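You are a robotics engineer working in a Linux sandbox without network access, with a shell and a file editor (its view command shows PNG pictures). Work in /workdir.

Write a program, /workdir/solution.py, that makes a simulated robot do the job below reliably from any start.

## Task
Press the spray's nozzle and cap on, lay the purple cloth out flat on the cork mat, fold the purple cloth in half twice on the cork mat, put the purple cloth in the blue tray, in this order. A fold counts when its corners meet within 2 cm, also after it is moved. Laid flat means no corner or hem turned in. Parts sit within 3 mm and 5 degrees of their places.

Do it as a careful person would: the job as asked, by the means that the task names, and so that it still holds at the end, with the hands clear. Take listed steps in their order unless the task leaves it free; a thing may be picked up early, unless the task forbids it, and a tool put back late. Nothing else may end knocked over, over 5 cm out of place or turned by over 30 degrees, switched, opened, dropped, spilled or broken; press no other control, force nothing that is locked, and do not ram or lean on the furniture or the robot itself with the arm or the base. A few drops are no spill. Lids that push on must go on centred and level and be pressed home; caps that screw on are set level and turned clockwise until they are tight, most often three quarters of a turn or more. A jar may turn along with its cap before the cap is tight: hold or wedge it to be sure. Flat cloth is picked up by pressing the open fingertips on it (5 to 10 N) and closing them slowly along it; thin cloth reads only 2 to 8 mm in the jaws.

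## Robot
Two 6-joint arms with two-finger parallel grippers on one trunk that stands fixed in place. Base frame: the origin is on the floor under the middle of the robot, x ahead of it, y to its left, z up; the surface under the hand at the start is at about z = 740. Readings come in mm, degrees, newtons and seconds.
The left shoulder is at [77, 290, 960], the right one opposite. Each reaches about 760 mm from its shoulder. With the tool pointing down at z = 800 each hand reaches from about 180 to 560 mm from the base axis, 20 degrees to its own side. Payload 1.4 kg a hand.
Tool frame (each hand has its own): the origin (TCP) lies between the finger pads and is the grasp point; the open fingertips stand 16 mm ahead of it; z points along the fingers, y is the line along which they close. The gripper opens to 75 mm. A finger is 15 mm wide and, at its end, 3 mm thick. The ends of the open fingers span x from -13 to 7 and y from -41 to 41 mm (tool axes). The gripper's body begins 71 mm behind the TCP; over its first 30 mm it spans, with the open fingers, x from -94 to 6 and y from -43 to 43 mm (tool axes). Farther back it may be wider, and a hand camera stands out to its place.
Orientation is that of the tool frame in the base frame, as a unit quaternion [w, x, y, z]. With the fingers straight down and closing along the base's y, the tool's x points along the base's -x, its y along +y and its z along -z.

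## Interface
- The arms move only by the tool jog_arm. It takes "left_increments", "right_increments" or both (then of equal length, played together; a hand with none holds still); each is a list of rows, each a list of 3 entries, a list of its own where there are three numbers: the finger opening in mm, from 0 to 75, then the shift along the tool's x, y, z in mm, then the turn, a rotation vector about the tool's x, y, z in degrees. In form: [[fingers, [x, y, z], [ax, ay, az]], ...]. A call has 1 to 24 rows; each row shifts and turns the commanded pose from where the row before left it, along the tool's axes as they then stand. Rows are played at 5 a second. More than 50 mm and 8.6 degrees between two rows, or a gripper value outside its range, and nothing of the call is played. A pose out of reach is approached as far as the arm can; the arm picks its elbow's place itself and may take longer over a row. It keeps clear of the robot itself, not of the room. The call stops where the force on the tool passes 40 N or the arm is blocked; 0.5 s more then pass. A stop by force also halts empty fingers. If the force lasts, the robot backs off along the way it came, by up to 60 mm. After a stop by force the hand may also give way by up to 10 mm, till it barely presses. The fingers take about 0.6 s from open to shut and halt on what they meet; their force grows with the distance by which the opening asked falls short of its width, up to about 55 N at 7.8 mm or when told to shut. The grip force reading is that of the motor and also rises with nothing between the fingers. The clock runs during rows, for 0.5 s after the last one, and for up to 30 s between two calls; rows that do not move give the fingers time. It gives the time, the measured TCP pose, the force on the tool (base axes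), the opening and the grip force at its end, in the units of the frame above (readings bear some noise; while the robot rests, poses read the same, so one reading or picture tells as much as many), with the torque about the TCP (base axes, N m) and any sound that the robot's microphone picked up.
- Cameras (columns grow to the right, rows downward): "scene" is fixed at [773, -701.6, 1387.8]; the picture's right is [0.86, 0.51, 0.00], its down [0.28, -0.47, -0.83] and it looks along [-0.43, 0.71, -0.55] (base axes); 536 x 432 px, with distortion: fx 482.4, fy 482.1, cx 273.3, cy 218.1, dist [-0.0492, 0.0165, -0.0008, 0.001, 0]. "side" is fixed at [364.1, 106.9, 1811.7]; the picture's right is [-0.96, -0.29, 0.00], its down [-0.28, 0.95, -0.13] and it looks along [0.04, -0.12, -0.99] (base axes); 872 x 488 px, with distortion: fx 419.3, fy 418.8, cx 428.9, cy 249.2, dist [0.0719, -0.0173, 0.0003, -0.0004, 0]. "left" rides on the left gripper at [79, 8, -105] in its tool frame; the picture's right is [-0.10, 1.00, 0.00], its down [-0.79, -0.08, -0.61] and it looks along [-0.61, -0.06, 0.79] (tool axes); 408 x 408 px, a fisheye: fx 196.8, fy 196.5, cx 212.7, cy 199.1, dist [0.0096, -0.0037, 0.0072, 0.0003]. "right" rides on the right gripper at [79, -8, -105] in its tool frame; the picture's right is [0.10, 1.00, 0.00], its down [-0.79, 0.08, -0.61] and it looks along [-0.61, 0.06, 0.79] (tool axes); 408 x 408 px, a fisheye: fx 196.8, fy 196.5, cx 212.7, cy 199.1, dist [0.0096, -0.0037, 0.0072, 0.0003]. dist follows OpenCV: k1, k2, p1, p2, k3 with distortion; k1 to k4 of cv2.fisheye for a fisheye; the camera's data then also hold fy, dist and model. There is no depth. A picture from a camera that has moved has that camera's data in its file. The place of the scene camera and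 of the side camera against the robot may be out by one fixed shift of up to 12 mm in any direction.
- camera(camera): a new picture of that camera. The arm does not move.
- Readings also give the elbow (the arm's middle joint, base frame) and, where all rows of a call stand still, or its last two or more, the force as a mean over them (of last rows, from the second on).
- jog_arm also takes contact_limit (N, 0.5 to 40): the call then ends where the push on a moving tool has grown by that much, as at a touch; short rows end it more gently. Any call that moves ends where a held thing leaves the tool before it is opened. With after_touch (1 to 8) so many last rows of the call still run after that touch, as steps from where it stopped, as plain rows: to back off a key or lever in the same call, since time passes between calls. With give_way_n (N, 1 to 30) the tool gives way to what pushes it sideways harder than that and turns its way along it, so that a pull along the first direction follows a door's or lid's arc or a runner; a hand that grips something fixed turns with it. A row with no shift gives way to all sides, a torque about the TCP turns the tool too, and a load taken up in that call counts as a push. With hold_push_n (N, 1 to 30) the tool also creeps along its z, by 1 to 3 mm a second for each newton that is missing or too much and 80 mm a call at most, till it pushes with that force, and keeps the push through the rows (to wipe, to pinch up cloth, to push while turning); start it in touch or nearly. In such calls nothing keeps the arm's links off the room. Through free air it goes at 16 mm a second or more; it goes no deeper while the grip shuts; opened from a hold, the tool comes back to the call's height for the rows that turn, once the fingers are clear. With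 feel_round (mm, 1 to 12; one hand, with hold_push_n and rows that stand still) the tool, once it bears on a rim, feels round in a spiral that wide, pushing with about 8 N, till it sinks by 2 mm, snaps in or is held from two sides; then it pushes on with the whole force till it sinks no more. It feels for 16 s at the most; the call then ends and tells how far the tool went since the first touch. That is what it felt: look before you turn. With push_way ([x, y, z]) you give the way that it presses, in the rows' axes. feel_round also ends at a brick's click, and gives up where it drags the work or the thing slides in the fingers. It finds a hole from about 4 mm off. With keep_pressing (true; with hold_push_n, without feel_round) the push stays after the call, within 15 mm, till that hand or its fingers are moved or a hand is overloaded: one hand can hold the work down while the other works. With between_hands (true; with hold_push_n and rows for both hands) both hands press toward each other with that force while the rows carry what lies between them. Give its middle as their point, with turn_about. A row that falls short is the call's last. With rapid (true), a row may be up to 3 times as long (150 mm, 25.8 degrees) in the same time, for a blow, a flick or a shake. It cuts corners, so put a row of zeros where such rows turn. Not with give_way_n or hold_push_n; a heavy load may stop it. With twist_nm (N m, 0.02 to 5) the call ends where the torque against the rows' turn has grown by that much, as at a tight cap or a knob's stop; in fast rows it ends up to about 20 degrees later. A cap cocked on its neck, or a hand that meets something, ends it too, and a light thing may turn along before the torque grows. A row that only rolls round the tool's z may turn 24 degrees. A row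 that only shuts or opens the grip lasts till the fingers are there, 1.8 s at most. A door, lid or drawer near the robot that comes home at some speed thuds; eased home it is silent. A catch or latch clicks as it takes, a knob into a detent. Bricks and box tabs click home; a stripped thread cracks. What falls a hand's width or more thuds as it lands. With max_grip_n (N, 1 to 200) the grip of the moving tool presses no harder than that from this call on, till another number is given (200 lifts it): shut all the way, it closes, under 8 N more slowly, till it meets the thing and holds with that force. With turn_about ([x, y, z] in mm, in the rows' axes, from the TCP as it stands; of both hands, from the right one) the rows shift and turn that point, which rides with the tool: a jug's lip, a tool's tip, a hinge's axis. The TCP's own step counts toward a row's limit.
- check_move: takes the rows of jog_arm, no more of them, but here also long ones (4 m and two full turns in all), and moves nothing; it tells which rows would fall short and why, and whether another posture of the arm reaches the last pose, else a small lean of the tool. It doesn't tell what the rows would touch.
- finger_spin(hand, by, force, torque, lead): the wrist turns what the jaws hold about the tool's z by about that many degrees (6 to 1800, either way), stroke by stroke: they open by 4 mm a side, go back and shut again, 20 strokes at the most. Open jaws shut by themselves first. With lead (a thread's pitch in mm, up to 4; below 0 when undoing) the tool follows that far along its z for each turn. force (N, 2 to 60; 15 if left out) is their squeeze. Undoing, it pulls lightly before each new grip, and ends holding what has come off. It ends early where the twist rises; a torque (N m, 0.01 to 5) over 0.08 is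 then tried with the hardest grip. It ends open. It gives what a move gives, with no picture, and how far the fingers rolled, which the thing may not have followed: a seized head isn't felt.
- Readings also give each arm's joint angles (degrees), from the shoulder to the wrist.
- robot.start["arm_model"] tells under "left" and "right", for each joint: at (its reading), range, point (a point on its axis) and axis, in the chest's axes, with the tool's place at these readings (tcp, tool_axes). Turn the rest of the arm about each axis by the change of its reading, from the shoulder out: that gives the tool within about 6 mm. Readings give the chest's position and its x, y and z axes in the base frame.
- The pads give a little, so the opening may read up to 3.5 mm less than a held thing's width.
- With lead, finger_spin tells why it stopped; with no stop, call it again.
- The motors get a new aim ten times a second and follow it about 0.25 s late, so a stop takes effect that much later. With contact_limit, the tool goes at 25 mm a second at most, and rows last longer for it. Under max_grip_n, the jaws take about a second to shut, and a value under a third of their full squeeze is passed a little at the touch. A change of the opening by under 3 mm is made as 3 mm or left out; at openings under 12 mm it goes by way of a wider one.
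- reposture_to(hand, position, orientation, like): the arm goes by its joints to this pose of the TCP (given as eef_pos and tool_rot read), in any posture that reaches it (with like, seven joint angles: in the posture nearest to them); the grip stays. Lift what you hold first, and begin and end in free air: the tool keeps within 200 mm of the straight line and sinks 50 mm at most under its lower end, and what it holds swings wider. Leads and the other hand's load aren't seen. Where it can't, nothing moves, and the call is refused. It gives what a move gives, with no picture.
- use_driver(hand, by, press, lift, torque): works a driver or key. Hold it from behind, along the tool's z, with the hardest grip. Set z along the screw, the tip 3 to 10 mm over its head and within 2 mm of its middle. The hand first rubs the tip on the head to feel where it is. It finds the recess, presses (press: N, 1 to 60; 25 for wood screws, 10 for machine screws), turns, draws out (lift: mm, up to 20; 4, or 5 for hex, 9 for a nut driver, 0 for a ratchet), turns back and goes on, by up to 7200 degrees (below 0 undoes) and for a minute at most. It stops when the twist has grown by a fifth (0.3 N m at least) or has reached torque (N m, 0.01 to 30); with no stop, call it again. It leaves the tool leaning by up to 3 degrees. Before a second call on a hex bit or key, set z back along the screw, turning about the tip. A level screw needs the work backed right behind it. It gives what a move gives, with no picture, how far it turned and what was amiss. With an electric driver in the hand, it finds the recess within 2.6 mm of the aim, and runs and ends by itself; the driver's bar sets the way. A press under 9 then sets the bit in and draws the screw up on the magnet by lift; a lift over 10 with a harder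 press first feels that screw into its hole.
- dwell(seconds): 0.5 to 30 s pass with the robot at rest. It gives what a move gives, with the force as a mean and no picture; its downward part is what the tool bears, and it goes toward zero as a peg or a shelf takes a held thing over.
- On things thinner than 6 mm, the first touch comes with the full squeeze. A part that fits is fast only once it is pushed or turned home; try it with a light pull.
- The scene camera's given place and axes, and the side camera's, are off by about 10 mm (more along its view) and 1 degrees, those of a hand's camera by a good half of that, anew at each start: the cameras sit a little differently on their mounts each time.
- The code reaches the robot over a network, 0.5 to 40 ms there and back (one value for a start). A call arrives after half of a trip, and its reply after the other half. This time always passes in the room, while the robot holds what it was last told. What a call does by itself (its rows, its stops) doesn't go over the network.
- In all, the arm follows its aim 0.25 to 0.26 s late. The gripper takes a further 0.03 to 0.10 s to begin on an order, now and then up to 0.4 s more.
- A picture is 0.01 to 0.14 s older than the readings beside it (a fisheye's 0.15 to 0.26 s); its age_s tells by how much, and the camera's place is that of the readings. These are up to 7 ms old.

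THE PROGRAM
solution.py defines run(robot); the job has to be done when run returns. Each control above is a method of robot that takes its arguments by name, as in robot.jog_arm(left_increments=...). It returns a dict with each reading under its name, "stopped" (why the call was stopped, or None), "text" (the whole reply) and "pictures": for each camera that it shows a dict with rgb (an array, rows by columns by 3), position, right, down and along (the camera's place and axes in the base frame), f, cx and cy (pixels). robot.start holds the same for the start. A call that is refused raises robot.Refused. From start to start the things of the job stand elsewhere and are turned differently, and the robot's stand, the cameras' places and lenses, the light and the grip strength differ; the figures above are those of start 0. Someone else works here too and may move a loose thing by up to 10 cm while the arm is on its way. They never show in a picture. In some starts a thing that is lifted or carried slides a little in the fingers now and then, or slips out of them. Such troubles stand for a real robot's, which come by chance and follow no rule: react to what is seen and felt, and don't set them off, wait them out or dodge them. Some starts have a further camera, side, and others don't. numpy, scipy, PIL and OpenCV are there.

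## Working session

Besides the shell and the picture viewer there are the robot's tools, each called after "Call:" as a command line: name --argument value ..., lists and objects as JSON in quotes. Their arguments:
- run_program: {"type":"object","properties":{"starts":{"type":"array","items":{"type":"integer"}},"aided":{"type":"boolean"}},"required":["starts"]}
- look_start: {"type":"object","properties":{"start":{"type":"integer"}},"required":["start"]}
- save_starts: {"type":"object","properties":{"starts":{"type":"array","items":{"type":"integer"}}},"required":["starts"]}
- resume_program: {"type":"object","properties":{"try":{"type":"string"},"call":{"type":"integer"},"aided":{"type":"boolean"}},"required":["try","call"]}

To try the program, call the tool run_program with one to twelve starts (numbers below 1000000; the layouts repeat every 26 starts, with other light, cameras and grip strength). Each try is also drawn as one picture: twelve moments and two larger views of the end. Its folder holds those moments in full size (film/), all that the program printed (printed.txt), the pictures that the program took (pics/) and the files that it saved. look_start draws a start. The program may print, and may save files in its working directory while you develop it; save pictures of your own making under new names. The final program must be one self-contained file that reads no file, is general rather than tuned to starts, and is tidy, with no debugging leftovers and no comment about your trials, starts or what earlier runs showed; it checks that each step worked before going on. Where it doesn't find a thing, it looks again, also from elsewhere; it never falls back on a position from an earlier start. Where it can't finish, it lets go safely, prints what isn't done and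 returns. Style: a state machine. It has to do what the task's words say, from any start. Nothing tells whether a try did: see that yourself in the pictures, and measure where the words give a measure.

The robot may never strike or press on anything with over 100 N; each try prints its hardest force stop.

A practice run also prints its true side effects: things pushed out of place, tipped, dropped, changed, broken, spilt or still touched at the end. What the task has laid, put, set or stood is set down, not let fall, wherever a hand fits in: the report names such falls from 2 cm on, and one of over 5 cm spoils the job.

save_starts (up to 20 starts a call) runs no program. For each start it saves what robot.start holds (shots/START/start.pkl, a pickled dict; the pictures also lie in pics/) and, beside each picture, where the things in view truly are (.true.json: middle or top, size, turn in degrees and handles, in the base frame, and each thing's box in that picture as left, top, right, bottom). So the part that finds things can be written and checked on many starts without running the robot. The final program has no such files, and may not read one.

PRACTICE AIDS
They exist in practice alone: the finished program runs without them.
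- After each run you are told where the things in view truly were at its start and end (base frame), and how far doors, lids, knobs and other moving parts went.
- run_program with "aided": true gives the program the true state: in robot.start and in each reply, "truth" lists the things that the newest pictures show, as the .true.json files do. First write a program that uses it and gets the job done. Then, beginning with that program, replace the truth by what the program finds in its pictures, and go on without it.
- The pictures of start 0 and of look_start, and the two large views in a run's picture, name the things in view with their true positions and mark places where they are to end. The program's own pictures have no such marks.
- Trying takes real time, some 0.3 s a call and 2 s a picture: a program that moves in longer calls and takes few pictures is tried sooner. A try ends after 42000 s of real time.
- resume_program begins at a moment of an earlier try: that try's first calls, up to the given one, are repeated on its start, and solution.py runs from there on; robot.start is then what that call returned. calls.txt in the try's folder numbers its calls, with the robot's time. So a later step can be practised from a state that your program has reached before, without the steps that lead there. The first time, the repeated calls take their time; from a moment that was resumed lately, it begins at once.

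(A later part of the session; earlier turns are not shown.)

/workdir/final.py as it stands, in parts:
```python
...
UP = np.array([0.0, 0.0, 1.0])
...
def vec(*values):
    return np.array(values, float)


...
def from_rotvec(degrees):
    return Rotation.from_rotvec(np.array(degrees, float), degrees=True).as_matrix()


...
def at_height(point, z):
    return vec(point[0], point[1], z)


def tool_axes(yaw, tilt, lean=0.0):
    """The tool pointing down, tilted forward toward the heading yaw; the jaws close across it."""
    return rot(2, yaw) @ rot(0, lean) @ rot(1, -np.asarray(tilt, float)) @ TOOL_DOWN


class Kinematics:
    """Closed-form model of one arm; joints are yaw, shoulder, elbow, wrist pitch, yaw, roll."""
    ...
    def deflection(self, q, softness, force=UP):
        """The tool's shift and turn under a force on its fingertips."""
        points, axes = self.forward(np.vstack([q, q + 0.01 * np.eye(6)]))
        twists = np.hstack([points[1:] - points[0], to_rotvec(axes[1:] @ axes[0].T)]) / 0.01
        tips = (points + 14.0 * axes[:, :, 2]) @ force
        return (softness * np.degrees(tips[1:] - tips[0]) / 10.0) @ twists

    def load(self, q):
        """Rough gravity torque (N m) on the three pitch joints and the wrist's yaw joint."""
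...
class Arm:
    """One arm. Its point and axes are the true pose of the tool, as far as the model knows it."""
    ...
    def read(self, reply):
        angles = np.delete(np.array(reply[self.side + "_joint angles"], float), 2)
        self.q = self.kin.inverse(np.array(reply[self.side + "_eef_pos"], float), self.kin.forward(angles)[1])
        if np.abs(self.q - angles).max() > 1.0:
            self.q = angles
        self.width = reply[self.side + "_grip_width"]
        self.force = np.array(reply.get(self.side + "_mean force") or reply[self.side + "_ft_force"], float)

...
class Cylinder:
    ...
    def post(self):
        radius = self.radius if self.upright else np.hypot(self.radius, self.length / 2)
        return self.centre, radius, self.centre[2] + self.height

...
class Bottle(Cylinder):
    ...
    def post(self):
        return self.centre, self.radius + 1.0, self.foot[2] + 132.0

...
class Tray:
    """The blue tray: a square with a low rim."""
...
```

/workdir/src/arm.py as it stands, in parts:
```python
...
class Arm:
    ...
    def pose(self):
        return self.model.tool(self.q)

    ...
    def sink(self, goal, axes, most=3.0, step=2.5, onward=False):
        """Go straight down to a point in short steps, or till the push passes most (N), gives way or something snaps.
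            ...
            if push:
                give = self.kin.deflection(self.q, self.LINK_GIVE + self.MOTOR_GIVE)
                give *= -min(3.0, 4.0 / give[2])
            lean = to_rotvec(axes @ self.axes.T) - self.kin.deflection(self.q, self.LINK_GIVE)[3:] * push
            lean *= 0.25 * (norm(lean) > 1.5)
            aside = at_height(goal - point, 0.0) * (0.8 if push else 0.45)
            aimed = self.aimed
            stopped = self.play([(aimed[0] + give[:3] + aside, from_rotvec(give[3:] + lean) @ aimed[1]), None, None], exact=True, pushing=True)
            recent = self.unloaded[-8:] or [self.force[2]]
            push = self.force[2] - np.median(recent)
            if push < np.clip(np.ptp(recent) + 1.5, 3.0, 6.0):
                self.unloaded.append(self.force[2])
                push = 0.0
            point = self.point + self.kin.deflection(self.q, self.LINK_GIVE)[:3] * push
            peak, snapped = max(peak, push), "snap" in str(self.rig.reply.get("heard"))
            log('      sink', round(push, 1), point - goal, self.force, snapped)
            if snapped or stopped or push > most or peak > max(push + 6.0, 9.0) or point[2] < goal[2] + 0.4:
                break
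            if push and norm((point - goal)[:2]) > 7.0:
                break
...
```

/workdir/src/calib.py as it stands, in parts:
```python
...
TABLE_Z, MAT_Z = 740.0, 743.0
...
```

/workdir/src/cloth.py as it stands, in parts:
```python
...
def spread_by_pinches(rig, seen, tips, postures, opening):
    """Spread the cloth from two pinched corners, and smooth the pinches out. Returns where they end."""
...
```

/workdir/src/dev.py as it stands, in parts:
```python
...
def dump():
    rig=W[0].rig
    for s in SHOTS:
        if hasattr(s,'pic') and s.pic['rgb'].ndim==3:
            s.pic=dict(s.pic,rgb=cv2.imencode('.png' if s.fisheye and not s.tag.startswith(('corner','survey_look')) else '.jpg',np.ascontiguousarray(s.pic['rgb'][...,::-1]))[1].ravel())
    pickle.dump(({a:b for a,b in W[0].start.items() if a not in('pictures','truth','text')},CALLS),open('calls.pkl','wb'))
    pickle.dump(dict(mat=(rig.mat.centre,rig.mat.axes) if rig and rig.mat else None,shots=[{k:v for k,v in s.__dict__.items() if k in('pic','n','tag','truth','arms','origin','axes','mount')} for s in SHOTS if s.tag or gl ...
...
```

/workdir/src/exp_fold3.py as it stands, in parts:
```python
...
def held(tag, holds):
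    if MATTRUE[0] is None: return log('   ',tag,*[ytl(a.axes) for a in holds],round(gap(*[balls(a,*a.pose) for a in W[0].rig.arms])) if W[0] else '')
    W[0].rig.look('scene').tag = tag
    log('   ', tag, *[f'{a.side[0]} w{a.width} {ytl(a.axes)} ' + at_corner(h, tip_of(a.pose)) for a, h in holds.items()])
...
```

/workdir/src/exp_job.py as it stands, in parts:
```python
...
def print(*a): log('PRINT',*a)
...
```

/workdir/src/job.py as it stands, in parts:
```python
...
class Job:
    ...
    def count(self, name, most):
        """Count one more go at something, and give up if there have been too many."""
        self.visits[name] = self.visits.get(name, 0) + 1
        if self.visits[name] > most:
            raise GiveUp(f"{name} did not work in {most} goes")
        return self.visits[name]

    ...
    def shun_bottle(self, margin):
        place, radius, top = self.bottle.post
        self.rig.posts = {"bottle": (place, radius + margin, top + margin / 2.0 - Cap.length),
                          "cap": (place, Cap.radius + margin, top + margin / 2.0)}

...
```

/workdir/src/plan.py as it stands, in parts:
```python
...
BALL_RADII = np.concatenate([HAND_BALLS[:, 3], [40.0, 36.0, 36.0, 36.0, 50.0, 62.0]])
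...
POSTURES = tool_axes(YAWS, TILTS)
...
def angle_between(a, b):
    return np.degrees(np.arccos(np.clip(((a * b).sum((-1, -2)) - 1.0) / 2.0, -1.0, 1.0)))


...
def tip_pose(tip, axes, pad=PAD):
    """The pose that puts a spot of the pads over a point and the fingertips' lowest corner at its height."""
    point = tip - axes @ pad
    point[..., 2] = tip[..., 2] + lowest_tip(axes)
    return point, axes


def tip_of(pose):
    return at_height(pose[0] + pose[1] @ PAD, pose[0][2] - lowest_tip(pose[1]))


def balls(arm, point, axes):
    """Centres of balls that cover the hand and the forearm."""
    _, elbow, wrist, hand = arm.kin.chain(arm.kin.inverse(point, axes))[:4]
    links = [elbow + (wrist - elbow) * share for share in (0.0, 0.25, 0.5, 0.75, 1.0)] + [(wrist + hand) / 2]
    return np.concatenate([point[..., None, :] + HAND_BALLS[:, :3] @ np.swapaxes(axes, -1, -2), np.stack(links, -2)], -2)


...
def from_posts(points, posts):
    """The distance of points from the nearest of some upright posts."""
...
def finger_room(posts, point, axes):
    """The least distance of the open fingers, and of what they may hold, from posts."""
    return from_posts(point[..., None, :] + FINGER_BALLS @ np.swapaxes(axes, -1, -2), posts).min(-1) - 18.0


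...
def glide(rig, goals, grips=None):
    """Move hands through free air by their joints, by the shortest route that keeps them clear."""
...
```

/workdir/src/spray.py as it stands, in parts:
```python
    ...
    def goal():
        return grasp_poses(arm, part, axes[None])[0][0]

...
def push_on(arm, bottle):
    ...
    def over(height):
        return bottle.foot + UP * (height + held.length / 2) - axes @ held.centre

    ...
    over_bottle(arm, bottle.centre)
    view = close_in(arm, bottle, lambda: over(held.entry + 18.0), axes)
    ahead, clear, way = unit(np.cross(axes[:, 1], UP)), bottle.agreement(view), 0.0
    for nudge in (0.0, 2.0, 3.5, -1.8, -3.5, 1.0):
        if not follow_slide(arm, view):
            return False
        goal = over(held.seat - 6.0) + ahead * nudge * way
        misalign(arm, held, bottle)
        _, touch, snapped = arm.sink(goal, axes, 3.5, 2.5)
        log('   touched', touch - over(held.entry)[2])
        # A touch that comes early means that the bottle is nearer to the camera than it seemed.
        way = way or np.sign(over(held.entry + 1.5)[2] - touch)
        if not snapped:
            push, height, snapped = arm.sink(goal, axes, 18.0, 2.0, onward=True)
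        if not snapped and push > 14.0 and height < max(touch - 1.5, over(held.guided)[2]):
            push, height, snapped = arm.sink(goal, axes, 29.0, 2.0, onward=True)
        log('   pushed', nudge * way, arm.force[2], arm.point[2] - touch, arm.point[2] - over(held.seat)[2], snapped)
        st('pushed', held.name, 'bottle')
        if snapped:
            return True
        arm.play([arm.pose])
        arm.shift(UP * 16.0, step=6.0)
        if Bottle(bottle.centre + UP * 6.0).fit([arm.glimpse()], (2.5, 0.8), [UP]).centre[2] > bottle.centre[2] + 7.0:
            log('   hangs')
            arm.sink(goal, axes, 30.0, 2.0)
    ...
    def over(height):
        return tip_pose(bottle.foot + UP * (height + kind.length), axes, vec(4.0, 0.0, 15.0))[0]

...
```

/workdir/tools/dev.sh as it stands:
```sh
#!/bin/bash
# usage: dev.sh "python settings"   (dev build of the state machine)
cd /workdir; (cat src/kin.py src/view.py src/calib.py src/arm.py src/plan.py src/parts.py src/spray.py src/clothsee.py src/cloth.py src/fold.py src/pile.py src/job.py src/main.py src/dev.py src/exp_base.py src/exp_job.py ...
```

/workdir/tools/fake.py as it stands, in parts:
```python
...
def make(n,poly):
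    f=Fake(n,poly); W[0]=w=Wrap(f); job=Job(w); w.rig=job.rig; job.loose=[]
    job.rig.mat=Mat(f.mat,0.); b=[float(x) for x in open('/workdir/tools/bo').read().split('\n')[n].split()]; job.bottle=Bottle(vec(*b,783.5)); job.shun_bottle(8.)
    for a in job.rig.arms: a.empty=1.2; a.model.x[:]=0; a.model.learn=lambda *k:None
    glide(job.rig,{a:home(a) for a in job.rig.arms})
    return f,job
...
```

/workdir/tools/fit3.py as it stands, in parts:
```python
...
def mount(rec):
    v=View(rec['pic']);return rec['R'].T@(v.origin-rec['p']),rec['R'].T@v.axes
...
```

```bash
cd /workdir && for d in 142_start45 140_start71; do echo == $d; awk '/   push /{on=1} /RESULT nozzle/{exit} on' runs/$d/dev.txt | cut -c1-150 | head -64; done; grep -h "passed its limit" runs/117_start15/dev.txt runs/142_start32/dev.txt runs/116_start28/dev.txt | cut -c1-130; awk '{print NR-1, $0}' tools/bo | head -26 | tr '\n' ';'; ls -d runs/*start{19,23,45,49,71,75,97,101}
```

```text
== 142_start45
[83]    push (9, 38) 171.26
[87]       close bottle [ 696.5 -320.8  783.5] 0.81 True
[90]       close bottle [ 697.6 -320.7  783.5] 0.84 True
[93]       close bottle [ 684.4 -321.5  783.5] 0.81 True
[93]       slid [ 0.1 -0.   0.2] 0.8
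[93]    MISALIGN ahead -2.9 side 1.0 z 4.0 (9, 36)
[94]       sink 0.0 [ 4.4  1.3 12.4] [ 2.9 -0.1 -0.1] False
[95]       sink 0.0 [2.7 0.9 9.5] [ 3.4 -0.1  0.3] False
[96]       sink 0.0 [1.6 0.4 8.1] [ 3.5 -0.4 -0.1] False
[97]       sink 0.0 [-0.2 -0.   7.2] [ 3.2 -0.2  0.2] False
[98]       sink 0.0 [0.7 0.3 6.5] [2.9 0.1 0.3] False
[99]       sink 0.0 [ 2.1 -0.5  6.3] [ 2.1 -0.2  2.4] False
[100]       sink 0.0 [ 1.7 -0.3  5.8] [ 2.1 -0.2  3. ] False
[101]       sink 0.0 [3.  0.2 5.4] [1.7 0.  3.8] False
[102]       sink 0.0 [ 3.5 -0.3  5.1] [1.7 0.  4.4] False
[103]       sink 0.0 [4.2 0.3 4.9] [ 1.8 -0.3  5.5] False
[104]       sink 0.0 [ 1.2 -0.5  4. ] [ 1.3 -0.1  5.8] False
[105]       sink 0.0 [-0.1 -0.5  3.4] [-3.5  0.1  3. ] False
[106]       sink 0.0 [0.6 0.5 3.1] [-0.6  0.1  5.3] False
[107]       sink 0.0 [ 3.1 -0.1  2.9] [-0.3 -0.1  6.5] False
[108]       sink 0.0 [4.2 1.  3. ] [-2.1  0.6  6.5] False
[109]       sink 0.0 [5.8 0.4 2.9] [-1.4  0.5  8.1] False
[110]       sink 0.0 [ 6.7 -0.1  2.3] [ 0.4  0.  10.3] False
[111]       sink 0.0 [ 5.6 -0.6  2.1] [-1.2 -0.1  9.8] False
[112]       sink 0.0 [3.3 0.7 1.6] [-0.3  0.  11.6] False
[113]       sink 0.0 [ 3.3 -0.5  1.1] [-1.9  0.1 11.2] False
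[114]       sink 0.0 [ 1.5 -0.5  0.8] [-1.4  0.2 13.3] False
[115]       sink 0.0 [ 0.9 -0.4  0.3] [-2.9  0.1 12.6] False
[115]    touched -11.43
[116]       sink 0.0 [ 0.   0.3 -0.6] [-2.7 -0.2 15.1] False
[116]    pushed 0.0 15.07 -0.89 -6.61 False
[116]     pushed [('nozzle', [686.5, -320.1, 862.0], 112.0, 3), ('bottle', [683.5, -322.1, 797.0], -100.0, 2)]
[122]       sink 0.0 [-0.4  0.7 12.1] [-1.6  0.1  0.1] False
[123]       sink 0.0 [-3.9  0.1  6.5] [ 0.7 -0.2  0.4] False
[124]       sink 0.0 [-0.5  0.1  4.6] [-1.3 -0.1  0.3] False
[125]       sink 0.0 [-0.7  0.2  3.6] [ 0.  -0.4  0.3] False
[126]       sink 0.0 [-0.8  0.   0.5] [-0.8  0.   0.2] False
[127]       sink 0.0 [-0.9  0.6 -0.4] [-2.6  0.3 -0.1] False
[129]       slid [ 0.1 -0.   0.1] 0.8
[129]    MISALIGN ahead -5.7 side 0.1 z 7.5 (10, 38)
[130]       sink 0.0 [ 0.8  1.  21.1] [2.  0.3 0.3] False
[131]       sink 0.0 [ 0.6 -0.2 18.7] [ 2.8 -0.2  0.4] False
[132]       sink 0.0 [ 0.2 -0.3 17. ] [2.  0.  0.4] False
[133]       sink 0.0 [-0.2  0.3 14.2] [2.5 0.2 0.4] False
[134]       sink 0.0 [-0.4  0.6 12.2] [ 2.6 -0.2  0.1] False
[135]       sink 0.0 [ 0.6  0.1 11.8] [ 1.7 -0.1  0.4] False
[136]       sink 0.0 [-0.5  0.3  8.6] [ 2.3 -0.2  0.1] False
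[137]       sink 0.0 [-0.8 -0.4  6.2] [ 1.9 -0.2 -0.1] False
[138]       sink 0.0 [ 0.4 -0.1  6.2] [ 0.4 -0.2  0. ] False
[139]       sink 0.0 [ 2.7 -0.6  5.3] [ 1.9 -0.3  2.7] False
[140]       sink 0.0 [ 4.3 -0.3  4.8] [1.7 0.1 4. ] False
[141]       sink 0.0 [ 2.7 -0.1  4.5] [ 1.7 -0.1  4.4] False
[142]       sink 0.0 [ 3.2 -0.9  4.2] [ 1.5 -0.1  4.8] False
[143]       sink 0.0 [ 3.3 -0.3  3.6] [-0.1  0.3  4.3] False
[144]       sink 0.0 [ 2.7 -1.1  3. ] [-2.2  0.2  4.6] False
[145]       sink 0.0 [ 4.3 -0.1  2.9] [ 0.3 -0.1  7.4] False
[146]       sink 0.0 [2.  0.8 2.3] [-2.9  0.2  5.6] False
[147]       sink 0.0 [4.7 0.7 2.2] [ 0.4 -0.1  9.1] False
[148]       sink 0.0 [4.4 0.1 1.6] [ 0.1 -0.3 10. ] False
[149]       sink 0.0 [2.3 0.  1.7] [ 0.2 -0.2 10.5] False
[150]       sink 0.0 [0.8 0.7 1. ] [-2.7 -0.3  9.1] False
[151]       sink 0.0 [ 0.8 -0.2  1. ] [-1.7  0.1  9.7] False
[152]       sink 0.0 [ 1.5 -0.3  0.8] [-0.3  0.3 11.3] False
[153]       sink 0.0 [-0.7  0.   0.7] [-3.1 -0.2  9.8] False
== 140_start71
[83]    push (-19, 38) 165.91
[87]       close bottle [ 690.3 -314.4  783.5] 0.53 True
[90]       close bottle [ 699.6 -317.2  783.5] 0.82 True
[93]       close bottle [ 690.6 -316.   783.5] 0.86 True
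[93]       slid [-0.  0. -0.] 0.74
[93]    MISALIGN ahead 1.0 side 0.8 z -2.8 (-19, 37)
[94]       sink 0.0 [ 2.8  0.1 16.6] [2.9 0.1 0.2] False
[95]       sink 0.0 [ 2.8  0.7 15.7] [2.8 0.6 0.9] False
[96]       sink 0.0 [ 1.9 -0.6 14.6] [3.1 0.3 2.3] False
[97]       sink 0.0 [ 3.3 -0.2 16.4] [-1.4 -0.2  0.5] False
[98]       sink 0.0 [ 2.   0.4 13.4] [ 2.2 -0.   3.8] False
[99]       sink 0.0 [ 1.2  0.2 12.8] [2.  0.2 4.6] False
[100]       sink 0.0 [ 2.5 -0.8 12.6] [1.2 0.1 5.9] False
[101]       sink 0.0 [ 3.1 -0.6 12. ] [1.1 0.3 6.6] False
[102]       sink 0.0 [ 3.5 -0.4 11.7] [1.1 0.6 6.9] False
[103]       sink 0.0 [ 3.8 -1.3 10.9] [0.4 0.1 6.6] False
[104]       sink 0.0 [ 3.3 -0.2 10.5] [-1.6  0.5  7.6] False
[105]       sink 0.0 [ 2.6 -0.1  9.8] [-2.7  0.1  7.8] False
[106]       sink 0.0 [ 3.6 -0.9  9.4] [-2.1  0.4  9.9] False
[107]       sink 0.0 [ 4.3 -1.   9.2] [-1.6  0.1 11.1] False
[108]       sink 0.0 [ 5.1 -1.   8.9] [-0.9  0.1 12.7] False
[109]       sink 0.0 [ 2.6 -0.8  8.1] [-3.2  0.5 11.9] False
[110]       sink 0.0 [ 3.1 -1.1  6.9] [-1.5  0.1 14.7] False
[111]       sink 0.0 [ 4.1 -0.6  6.6] [-1.  -0.4 15.4] False
[112]       sink 0.0 [ 5.1 -0.5  6. ] [-1.6  0.5 15.5] False
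[113]       sink 0.0 [ 2.  -0.2  0.8] [-0.8  0.2 13.4] False
[114]       sink 0.0 [ 2.   0.5 -1.3] [ 0.5 -0.2  9.5] False
[114]    touched -13.03
[115]       sink 0.0 [ -9.3   1.  -12.2] [-0.4 -0.2  7.4] False
[115]    pushed 0.0 7.42 -10.87 -18.2 False
[115]     pushed [('nozzle', [673.4, -311.6, 844.0], 55.0, 52), ('bottle', [662.4, -307.6, 800.0], -100.0, 15)]
[121]       sink 0.0 [-4.4  0.4 -0.9] [3.1 0.  0.4] False
[123]       slid [-1.9 -0.  -2.5] 0.79
[123]    MISALIGN ahead -1.2 side 1.2 z -1.2 (-20, 37)
[124]       sink 0.0 [-1.1 -0.4 33.1] [-2.1  0.  -0.4] False
[125]       sink 0.0 [-1.7 -0.3 30.6] [-1.6 -0.1 -0.2] False
[126]       sink 0.0 [-0.7  0.1 29. ] [-2.9 -0.1 -0.1] False
[127]       sink 0.0 [ 0.8  0.1 27.8] [-2.2  0.1  0.1] False
[128]       sink 0.0 [ 0.5 -0.4 26.3] [-0.   0.2  0.7] False
[129]       sink 0.0 [-0.1 -0.3 22.8] [-0.2 -0.1  0.6] False
[130]       sink 0.0 [-1.2 -0.  18.1] [1.7 0.3 0.6] False
[131]       sink 0.0 [-0.6 -0.  17. ] [1.1 0.1 0.8] False
[132]       sink 0.0 [ 1.1 -0.  14.6] [ 1.1 -0.2  2.3] False
[133]       sink 4.2 [ 5.  -0.1 17.1] [ 2.3 -0.2  4.7] False
[133]    touched 5.37
[134]       sink 5.2 [ 2.5 -0.4 16.4] [ 1.1 -0.4  5.8] False
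[135]       sink 5.4 [-1.7 -0.4 14.3] [-1.2  0.2  6. ] False
[136]       sink 6.2 [-0.8  0.  14.6] [-2.7 -0.2  6.7] False
[137]       sink 9.4 [ 1.5 -0.6 15.8] [-2.8  0.2 10. ] False
[138]       sink 12.5 [ 1.3 -0.3 16.3] [-1.3  0.4 13. ] False
[139]       sink 12.2 [ 0.6 -0.2 15.3] [-3.2  0.5 12.8] False
[140]       sink 14.8 [ 1.9  0.2 15.1] [-1.5  0.3 15.3] False
[141]       sink 13.8 [ 1.1 -1.8 13.1] [-1.5  0.1 14.4] False
[142]       sink 14.8 [ 1.9 -0.1 11.7] [ 0.4 -0.9 15.3] False
[143]       sink 13.9 [ 1.9 -0.7  9.8] [-0.5 -0.5 14.4] False
[144]       sink 15.3 [ 2.7 -1.   9.2] [ 0.2 -0.5 15.9] False
[145]       sink 15.6 [ 3.1 -0.3  6.1] [ 1.9 -1.1 16.2] False
[146]       sink 16.2 [-2.4  0.6 -0.3] [ 2.9 -0.6 16.7] False
[147]       sink 15.0 [ 3.4 -0.4 -1.8] [ 1.6 -1.3 15.6] False
[147]    pushed 2.0 15.59 -26.85 -15.78 False
[147]     pushed [('nozzle', [682.4, -314.5, 856.0], 86.0, 131), ('bottle', [675.4, -311.6, 797.0], -100.0, 2)]
[153]       sink 0.0 [-6.6  2.5 -2.7] [-1.8 -0.2 -0.1] False
[155]       slid [-4.8 -0.1 -6.9] 0.46
[155]    MISALIGN ahead -1.8 side 0.9 z 0.4 (-19, 35)
[699] STOP jog_arm stopped in row 5 (right hand): the force on the tool passed its limit at 59 N (the readings are from after the 
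[700] STOP jog_arm stopped in row 2 (right hand): the force on the tool passed its limit at 48 N (the readings are from after the 
[701] STOP jog_arm stopped in row 2 (right hand): the force on the tool passed its limit at 49 N (the readings are from after the 
[713] STOP jog_arm stopped in row 4 (right hand): the force on the tool passed its limit at 61 N (the readings are from after the 
[714] STOP jog_arm stopped in row 2 (right hand): the force on the tool passed its limit at 57 N (the readings are from after the 
[715] STOP jog_arm stopped in row 2 (right hand): the force on the tool passed its limit at 54 N (the readings are from after the 
[727] STOP jog_arm stopped in row 5 (right hand): the force on the tool passed its limit at 58 N (the readings are from after the 
[728] STOP jog_arm stopped in row 2 (right hand): the force on the tool passed its limit at 48 N (the readings are from after the 
[729] STOP jog_arm stopped in row 2 (right hand): the force on the tool passed its limit at 49 N (the readings are from after the 
[813] STOP jog_arm stopped in row 6 (right hand): the force on the tool passed its limit at 41 N (the readings are from after the 
[813] FAILED stopped in row 6 (right hand): the force on the tool passed its limit at 41 N (the readings are from after the stop);
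[270] STOP jog_arm stopped in row 2 (left hand): the force on the tool passed its limit at 41 N (the readings are from after the s
[281] STOP jog_arm stopped in row 2 (left hand): the force on the tool passed its limit at 42 N (the readings are from after the s
[292] STOP jog_arm stopped in row 2 (left hand): the force on the tool passed its limit at 44 N (the readings are from after the s
0 486.0 -245.0;1 488.0 -296.0;2 296.0 -282.0;3 352.0 -407.0;4 515.0 -283.0;5 431.0 -272.0;6 599.0 -309.0;7 505.0 -296.0;8 421.0 -311.0;9 411.0 -402.0;10 462.0 -277.0;11 593.0 -276.0;12 421.0 -286.0;13 483.0 -340.0;14 409.0 -350.0;15 508.0 -316.0;16 425.0 -261.0;17 410.0 -359.0;18 549.0 -191.0;19 672.0 -320.0;20 487.0 -238.0;21 459.0 -352.0;22 429.0 -356.0;23 651.0 -265.0;24 491.0 -282.0;25 569.0 -258.0;runs/005_start45
runs/018_start19
runs/019_start19
runs/022_start19
runs/023_start23
runs/024_start23
runs/094_start23
runs/100_start23
runs/114_start19
runs/115_start19
runs/116_start45
runs/117_start23
runs/118_start23
runs/119_start19
runs/120_start45
runs/121_start45
runs/122_start45
runs/139_start23
runs/140_start71
runs/142_start45ls: cannot access 'runs/*start49': No such file or directory
ls: cannot access 'runs/*start75': No such file or directory
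ls: cannot access 'runs/*start97': No such file or directory
ls: cannot access 'runs/*start101': No such file or directory
```

```bash
cd /workdir && grep -n "def deflection" -A14 src/kin.py; cat > tools/soft.py <<'E'
import final as F, pickle, glob, re, numpy as np
seqs=[]
for d in sorted(glob.glob('runs/14[0-3]_*')+glob.glob('runs/139_*')+glob.glob('runs/11[4-9]_*')+glob.glob('runs/12[0-2]_*')):
    try: L=open(d+'/dev.txt').read().split('\n'); st,calls=pickle.load(open(d+'/calls.pkl','rb'))
    except Exception as e: continue
    R={n:r for n,_,k,r in calls}; kin=F.Kinematics(st['arm_model']['right'],st['chest position']); cur=None; ctx=''
    for l in L:
        m=re.match(r'\[(\d+)\] +sink (\S+) \[(.*?)\] \[(.*?)\] (\w+)',l)
        if 'STATE' in l: ctx=l.split()[2]
        if not m or int(m[1]) not in R:
            continue
        n=int(m[1]); r=R[n]
        if cur is None or n!=cur['n']+1:
            q=np.delete(np.array(r['right_joint angles']),2)
            cur=dict(d=d[5:],n0=n,ctx=ctx,soft=kin.deflection(q,F.Arm.LINK_GIVE+F.Arm.MOTOR_GIVE)[2],x=r['right_eef_pos'],rows=[]); seqs.append(cur)
        cur['n']=n; cur['rows'].append((float(m[2]),float(m[3].split()[2]),float(m[4].split()[2]),m[5]=='True'))
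pickle.dump(seqs,open('/tmp/seqs.pkl','wb'))
print(len(seqs))
S=np.array([s['soft'] for s in seqs]); print(np.percentile(S,[0,10,50,75,90,95,100]).round(2))
for lo,hi in ((0,.5),(.5,.8),(.8,1.1),(1.1,1.4),(1.4,1.8),(1.8,9)):
    f=np.array([s['rows'][0][2] for s in seqs if lo<=s['soft']<hi]); g=np.array([s['rows'][2][2]-s['rows'][0][2] for s in seqs if lo<=s['soft']<hi and len(s['rows'])>2])
    if len(f): print(lo,hi,len(f),'first',np.percentile(f,[0,5,50,95,100]).round(1),'3rd-1st',np.percentile(g,[0,5,50,95,100]).round(1))
for s in seqs:
    r=np.array(s['rows']); un=r[r[:,0]==0]
    if len(un) and un[:,2].max()-np.median(un[:3,2])>3.2: print(s['d'],s['n0'],s['ctx'],round(s['soft'],2),int(s['x'][0]),' '.join(f'{h:.0f}:{f:.0f}'+'*'*int(p>0) for p,h,f,_ in s['rows'][:22]))
E
time tools/py tools/soft.py | cut -c1-210 | head -60
```

```text
130:    def deflection(self, q, softness, force=UP):
131-        """The tool's shift and turn under a force on its fingertips."""
132-        points, axes = self.forward(np.vstack([q, q + 0.01 * np.eye(6)]))
133-        twists = np.hstack([points[1:] - points[0], to_rotvec(axes[1:] @ axes[0].T)]) / 0.01
134-        tips = (points + 14.0 * axes[:, :, 2]) @ force
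135-        return (softness * np.degrees(tips[1:] - tips[0]) / 10.0) @ twists
136-
137-    def load(self, q):
138-        """Rough gravity torque (N m) on the three pitch joints and the wrist's yaw joint."""
139-        shoulder, elbow, wrist, hand, _, axes = self.chain(q)
140-        masses = [(1.4, (shoulder + elbow) / 2), (1.0, (elbow + wrist) / 2), (0.8, (wrist + hand) / 2),
141-                  (0.7, hand + axes[..., 2] * 60.0)]
142-        out = along(-self.sign * q[..., 0])
143-        across = np.cross(out, UP) * self.sign
144-        levers = [(shoulder, out), (elbow, out), (wrist, out), (hand, across)]
lines 2477 PAR inlined 0 undefined set()
unused ['__init__']
long lines 0Traceback (most recent call last):
  File "/workdir/tools/soft.py", line 6, in <module>
    R={n:r for n,_,k,r in calls}; kin=F.Kinematics(st['arm_model']['right'],st['chest position']); cur=None; ctx=''
                                      ^^^^^^^^^^^^
AttributeError: module 'final' has no attribute 'Kinematics'

real	0m1.591s
user	0m1.220s
sys	0m0.175s
```

```bash
cd /workdir && sed -i 's/^import final as F, pickle/import sys; sys.path.insert(0,"\/workdir")\nimport final as F, pickle/' tools/soft.py && time tools/py tools/soft.py | cut -c1-210 | head -60
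```

```text
590
[0.2  0.45 0.75 1.3  1.59 2.1  2.88]
0 0.5 118 first [-0.3 -0.   0.5  0.9  1. ] 3rd-1st [-0.6 -0.4  0.1  0.7  1.1]
0.5 0.8 200 first [-0.4 -0.1  0.5  0.9  1.1] 3rd-1st [-0.7 -0.4  0.1  0.6  1. ]
0.8 1.1 81 first [-0.6 -0.1  0.5  0.8  3.7] 3rd-1st [-0.6 -0.3  0.2  0.8  1.8]
1.1 1.4 65 first [-0.8 -0.5  0.4  1.   1. ] 3rd-1st [-1.1 -0.9  0.   0.7  1. ]
1.4 1.8 79 first [-0.5  0.4  0.7  1.1  1.2] 3rd-1st [-0.6 -0.4  0.   1.7  5.5]
1.8 9 47 first [-1.6 -1.2  0.2  0.9  3.8] 3rd-1st [-0.8 -0.6  0.1  0.9  2.1]
114_start11 97 push_part 1.21 599 25:0 22:0 20:0 18:0 14:0 13:0 12:-0 10:2 11:6* 9:4 11:10* 11:11* 12:14* 12:16* 11:19*
114_start11 123 push_part 1.21 596 24:0 19:0 15:0 14:0 11:1 10:3 8:4 9:6* 9:9* 8:8* 7:12* 7:13* 4:15*
114_start11 300 push_part 1.22 600 43:0 42:-0 39:0 36:0 33:0 30:0 29:0 26:1 24:0 21:0 18:3 19:7* 17:4 19:10* 19:14* 19:15* 19:16* 19:20*
114_start19 94 push_part 2.22 681 15:0 13:-0 11:1 10:2 10:2 8:3 8:4 7:4 7:5 6:3 6:7 5:7 5:7 4:9 4:9 3:10 2:12 1:11 1:12 0:12 0:13 -0:15
114_start19 201 turn_part 0.95 403 24:1 22:1 20:1 18:0 16:1 14:1 12:1 11:1 9:1 8:4 8:5 8:6 9:8*
114_start24 118 turn_part 1.57 408 20:1 18:1 15:1 12:1 9:1 6:1 3:1 1:3 2:4 4:7*
117_start12 92 take_part 0.89 345 21:1 20:2 17:1 15:2 14:2 12:2 11:3 10:3 9:4 8:4 5:6 8:20*
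117_start23 125 push_part 1.82 650 28:0 26:0 23:0 22:0 18:0 17:1 15:2 14:4 14:5 13:5 13:7 12:5 12:9 11:7 10:9 10:11 9:12 9:13 8:14 7:13 6:15 6:16
117_start4 94 push_part 0.72 514 28:-0 26:1 23:1 20:0 18:0 15:1 12:2 11:4 10:6 11:9* 11:11* 10:13* 10:16* 10:18* 7:18*
140_start59 94 turn_part 1.55 397 20:1 19:2 19:4 20:7 20:9 22:11*
140_start71 94 push_part 2.2 688 17:0 16:1 15:2 16:0 13:4 13:5 13:6 12:7 12:7 11:7 10:8 10:8 9:10 9:11 9:13 8:12 7:15 7:15 6:16 1:13 -1:10 -12:7
140_start71 156 push_part 2.14 681 33:-0 30:-0 21:-0 20:0 18:0 16:0 15:0 13:1 9:0 8:0 7:2 6:3 5:3 4:4 4:3 3:4 2:3 2:4 -0:7 -1:7
140_start71 188 push_part 2.25 682 25:-0 18:0 17:0 17:0 14:1 14:3 14:4 13:5 12:4 12:6 12:8 11:8 10:8 10:10 9:10 9:12 9:13 8:15 8:15 7:16 6:18 6:18
140_start74 166 push_part 0.54 432 28:0 26:0 23:1 20:0 18:0 16:1 14:0 11:2 10:4 10:6* 10:9* 9:11* 9:13* 9:14* 8:18* 6:17*
141_start63 304 push_part 1.21 602 43:0 38:0 37:-1 33:0 31:0 27:0 23:-0 23:0 21:1 19:3 18:5 20:7* 19:7* 20:13* 19:13* 19:16* 19:20*
142_start32 123 push_part 1.25 601 26:1 23:0 19:0 18:0 14:2 14:4 13:5 13:7 14:8* 13:9* 12:10* 12:12* 11:15* 11:19* 8:19*
142_start39 164 turn_part 1.07 388 29:4 29:4 28:6 28:6 28:8 27:11 29:12*
142_start45 94 push_part 2.23 680 12:-0 10:0 8:-0 7:0 6:0 6:2 6:3 5:4 5:4 5:6 4:6 3:3 3:5 3:6 3:6 3:8 2:10 2:10 2:12 1:11 1:13 0:13
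142_start45 130 push_part 2.22 672 21:0 19:0 17:0 14:0 12:0 12:0 9:0 6:-0 6:0 5:3 5:4 4:4 4:5 4:4 3:5 3:7 2:6 2:9 2:10 2:10 1:9 1:10
142_start45 165 push_part 2.26 670 32:-0 31:-0 30:0 27:0 27:0 23:0 20:0 18:-0 16:0 12:0 11:-0 9:0 8:0 5:0 4:1 3:3 3:4 2:5 2:5 2:5 1:5 1:6
143_start100 256 turn_part 1.61 401 21:1 19:1 18:0 16:3 16:5 18:7*
143_start89 290 push_part 1.22 601 45:0 41:0 38:0 36:0 32:0 30:0 27:0 24:0 22:-0 21:2 21:4* 19:3 18:4 18:5 21:12* 21:14* 21:17* 21:20*
143_start89 319 push_part 1.23 601 44:-1 43:-0 40:0 36:1 34:0 28:-0 27:0 25:-0 22:1 20:2 21:6* 18:4 21:10* 20:10* 20:12* 21:16* 20:18* 20:22*
143_start90 154 take_part 1.39 380 20:1 19:1 17:1 14:1 12:0 11:1 10:2 9:4 9:4 10:7*
real	0m4.975s
user	0m4.335s
sys	0m0.151s
```

```bash
cd /workdir && python3 - <<'E'
def sub(f,a,b):
    s=open('src/'+f).read(); assert s.count(a)==1,(f,a); open('src/'+f,'w').write(s.replace(a,b))
sub('arm.py','''            recent = self.unloaded[-8:] or [self.force[2]]
            push = self.force[2] - np.median(recent)
            if push < np.clip(np.ptp(recent) + 1.5, 3.0, 6.0):
''','''            push = self.force[2] - np.median(self.unloaded[:3] or [self.force[2]])
            if push < 3.0:
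''')
sub('spray.py','''        _, touch, snapped = arm.sink(goal, axes, 3.5, 2.5)
''','''        push, touch, snapped = arm.sink(goal, axes, 3.5, 2.5)
''')
sub('spray.py','''        if not snapped:
            push, height, snapped = arm.sink(goal, axes, 18.0, 2.0, onward=True)
        if not snapped and push > 14.0 and height < max(touch - 1.5, over(held.guided)[2]):
            push, height, snapped = arm.sink(goal, axes, 29.0, 2.0, onward=True)
''','''        if push and not snapped:
            push, height, snapped = arm.sink(goal, axes, 18.0, 2.0, onward=True)
            if not snapped and push > 14.0 and goal[2] + 0.4 < height < max(touch - 1.5, over(held.guided)[2]):
                snapped = arm.sink(goal, axes, 29.0, 2.0, onward=True)[2]
''')
E
cat > tools/k304.py <<'E'
exec(open('/workdir/tools/fake.py').read())
import json
print=builtins.print
def log(*a): print(*a)
def rel(*a): pass
def show(*a): pass
def spy(t): pass
f,job=make(18,[[0,0]]*4); rig=job.rig; job.rig.tray=Tray(rig.mat.centre+[195,330,0],0.)
job.shun_bottle(0.); P0=dict(rig.posts); print(P0); job.shun_bottle(22.)
tips={};post={}
for arm,p in zip(rig.arms,('5156_left','5157_right')):
    j=json.load(open(f'/workdir/runs/148_start304/pics/{p}.json')); R=np.array([j['right'],j['down'],j['along']]).T
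    A=R@f.mount[arm.side][1].T; pt=np.array(j['position'])-A@f.mount[arm.side][0]
    post[arm]=POSTURES[angle_between(POSTURES,A).argmin()]; tips[arm]=at_height(tip_of((pt,A)),MAT_Z); print(tips[arm],yt(post[arm]))
glide(rig,{a:tip_pose(tips[a]+UP*70,post[a]) for a in tips})
def hover(*a): pass
class S: centre=vec(370.,70.,745.)
_j=f.jog_arm
def jog(**k):
    p,A=f.pose['right']; out=[]
    for g,d,r in k.get('right_increments',[]):
        p,A=p+A@d,A@from_rotvec(r); c=from_posts(balls(rig.right,p,A),P0)-BALL_RADII; out.append((c.min(),c.argmin(),finger_room(P0,p,A),tip_of((p,A)),ytl(A)))
    r=_j(**k)
    if out:
        p,A=f.pose['right']; c=from_posts(balls(rig.right,p,A),P0)-BALL_RADII; out.append((c.min(),c.argmin(),finger_room(P0,p,A),tip_of((p,A)),ytl(A)))
        o=min(out,key=lambda o:o[0])
        if o[0]<70: print(len(out),'min',int(o[0]),o[1],int(o[2]),o[3].round(),o[4],'end',int(out[-1][0]),out[-1][3].round(),out[-1][4],'push' if 'hold_push_n' in k else '')
    return r
f.jog_arm=jog
spread_by_pinches(rig,S,tips,post,36.)
jog_=glide(rig,{arm: (vec(min(rig.mat.centre[0] - 90.0, 410.0), rig.mat.centre[1] + arm.kin.sign * 150.0, 1010.0),tool_axes(- arm.kin.sign * 25.0, 22.0)) for arm in rig.arms})
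E
tools/py tools/k304.py 2>&1 | tail -30;  sed -n '5056,5082p' runs/148_start304/calls.txt | awk '{printf "%s:%s%s ", $1,$2,($4=="camera"?"C":"")}'; sed -n 17,50p src/exp_job.py
```

```text
Traceback (most recent call last):
  File "/workdir/tools/k304.py", line 1, in <module>
    exec(open('/workdir/tools/fake.py').read())
    ~~~~^^^^^^^^^^^^^^^^^^^^^^^^^^^^^^^^^^^^^^^
  File "<string>", line 2, in <module>
  File "<string>", line 4, in <module>
NameError: name 'builtins' is not defined. Did you forget to import 'builtins'?
5056:8982.3 5057:8983.2 5058:8984.1 5059:8984.1C 5060:8984.2C 5061:8986.1 5062:8987.0 5063:8987.9 5064:8992.1 5065:8992.8 5066:8996.9 5067:8998.0 5068:8999.1 5069:9000.2 5070:9001.4 5071:9002.2 5072:9005.1 5073:9011.9 5074:9013.0 5075:9014.8 5076:9018.2 5077:9019.7 5078:9022.2 5079:9023.1 5080:9023.1C 5081:9023.2C 5082:9026.1     if rig is not None and getattr(job,'bottle',None) is None and not job.loose: job.bottle=Bottle(tw('bottle')-UP*13.5)
    if not hasattr(job.rig,'tray'): job.rig.tray=None
    if rig is not None: job.recheck=job.look_at_cloth if job.rig.tray else job.locate_tray
    for a in job.rig.arms: a.__dict__.setdefault('empty',SHUT)
    if G.get('SHUTS') and rig is None:
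        for i in range(99):
            try: os.mkdir(f'/tmp/var_{TAG}_s{i}'); G['SHUT']=SHUTS[i%len(SHUTS)]; log('SHUT',SHUT); break
            except FileExistsError: pass
    if not hasattr(job,'seen'):
        job.seen=survey(job.rig) if not job.loose and name not in('look_at_cloth','fold_second') else None
    now=lambda: getattr(job.rig,'reply',{'t':0})['t']
    try:
        while state and state.__name__ not in STOP and (now()<G.get('TMAX',400) or MATTRUE[0] is None):
            log('STATE',state.__name__,now())
            try: state=state()
            except (Failed,w.Refused,*UNREADABLE) as e:
                log('FAILED',e,__import__('traceback').format_exc()*isinstance(e,UNREADABLE)); job.setbacks+=1; state=None if G.get('NOREC') else job.recover
            if state and state.__name__=='find_parts' and G.get('NOSPRAY'):
                job.loose=[]; job.bottle=Bottle(tw('bottle')-UP*13.5); state=job.locate_tray
            if state and state.__name__=='finish' and G.get('LOOP') and MATTRUE[0] is not None: log('DONE',now()); job.visits={}; state=job.start_over('again',job.open_square)
            if state and G.get('LOOP') and MATTRUE[0] is not None:
                if state.__name__=='take_end' and LAST.get('m1',0)>G.get('M1',24): state=job.start_over('miss1',job.open_strip)
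                if state.__name__=='stow_cloth' and LAST.get('m2',0)>G.get('M2',36): state=job.start_over('miss2',job.open_square)
            if state and state.__name__ in CHECK: checkpoint(state.__name__,(job,state.__name__))
    except GiveUp as e: job.stand_down(e)
    log('END',now(),job.visits,'wall',round(__import__('time').monotonic()-wall0))
```

```bash
cd /workdir && tools/dev.sh "TMAX=420;STOP=('locate_tray',)" && tools/py tools/k304.py 2>&1 | tail -30
```

```text
{'bottle': (array([ 549. , -191. ,  783.5]), 22.2, np.float64(836.0)), 'cap': (array([ 549. , -191. ,  783.5]), 13.0, np.float64(872.0))}
[402.1 240.3 743. ] (37, 15)
[543.9   3.8 743. ] (22, 25)
   pinch [('l', [7.8, -16.5, 2.0], 2.5, np.float64(0.0)), ('r', [-11.9, 14.1, 2.0], 2.5, np.float64(0.0))]
   tension 0.0 335 335
25 min 29 6 6 [ 557. -119.  789.] (0, 26, -16) end 29 [ 557. -119.  789.] (0, 26, -16) 
3 min 32 6 8 [ 563. -119.  775.] (1, 26, -20) end 33 [ 570. -119.  755.] (1, 26, -20) 
   laid 1.0 30.65245775336257 239.3257087119471 303.0 [((6, 15), (6, 15, 0), (7, 15)), ((-8, 25), (1, 26, -20), (-44, 50))] 93
8 min 31 7 10 [ 570. -119.  755.] (-28, 45, -7) end 34 [ 570. -119.  755.] (-44, 50, 0) 
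18 min 20 7 1 [ 583. -132.  745.] (-45, 50, 0) end 20 [ 583. -132.  745.] (-45, 50, 0) push
7 min 20 7 1 [ 583. -132.  757.] (-45, 50, 0) end 29 [ 583. -132.  815.] (-45, 50, 0) 
12 min 36 6 8 [ 567. -126.  835.] (-37, 46, -2) end 234 [ 352. -118.  993.] (25, 22, 0) 
```

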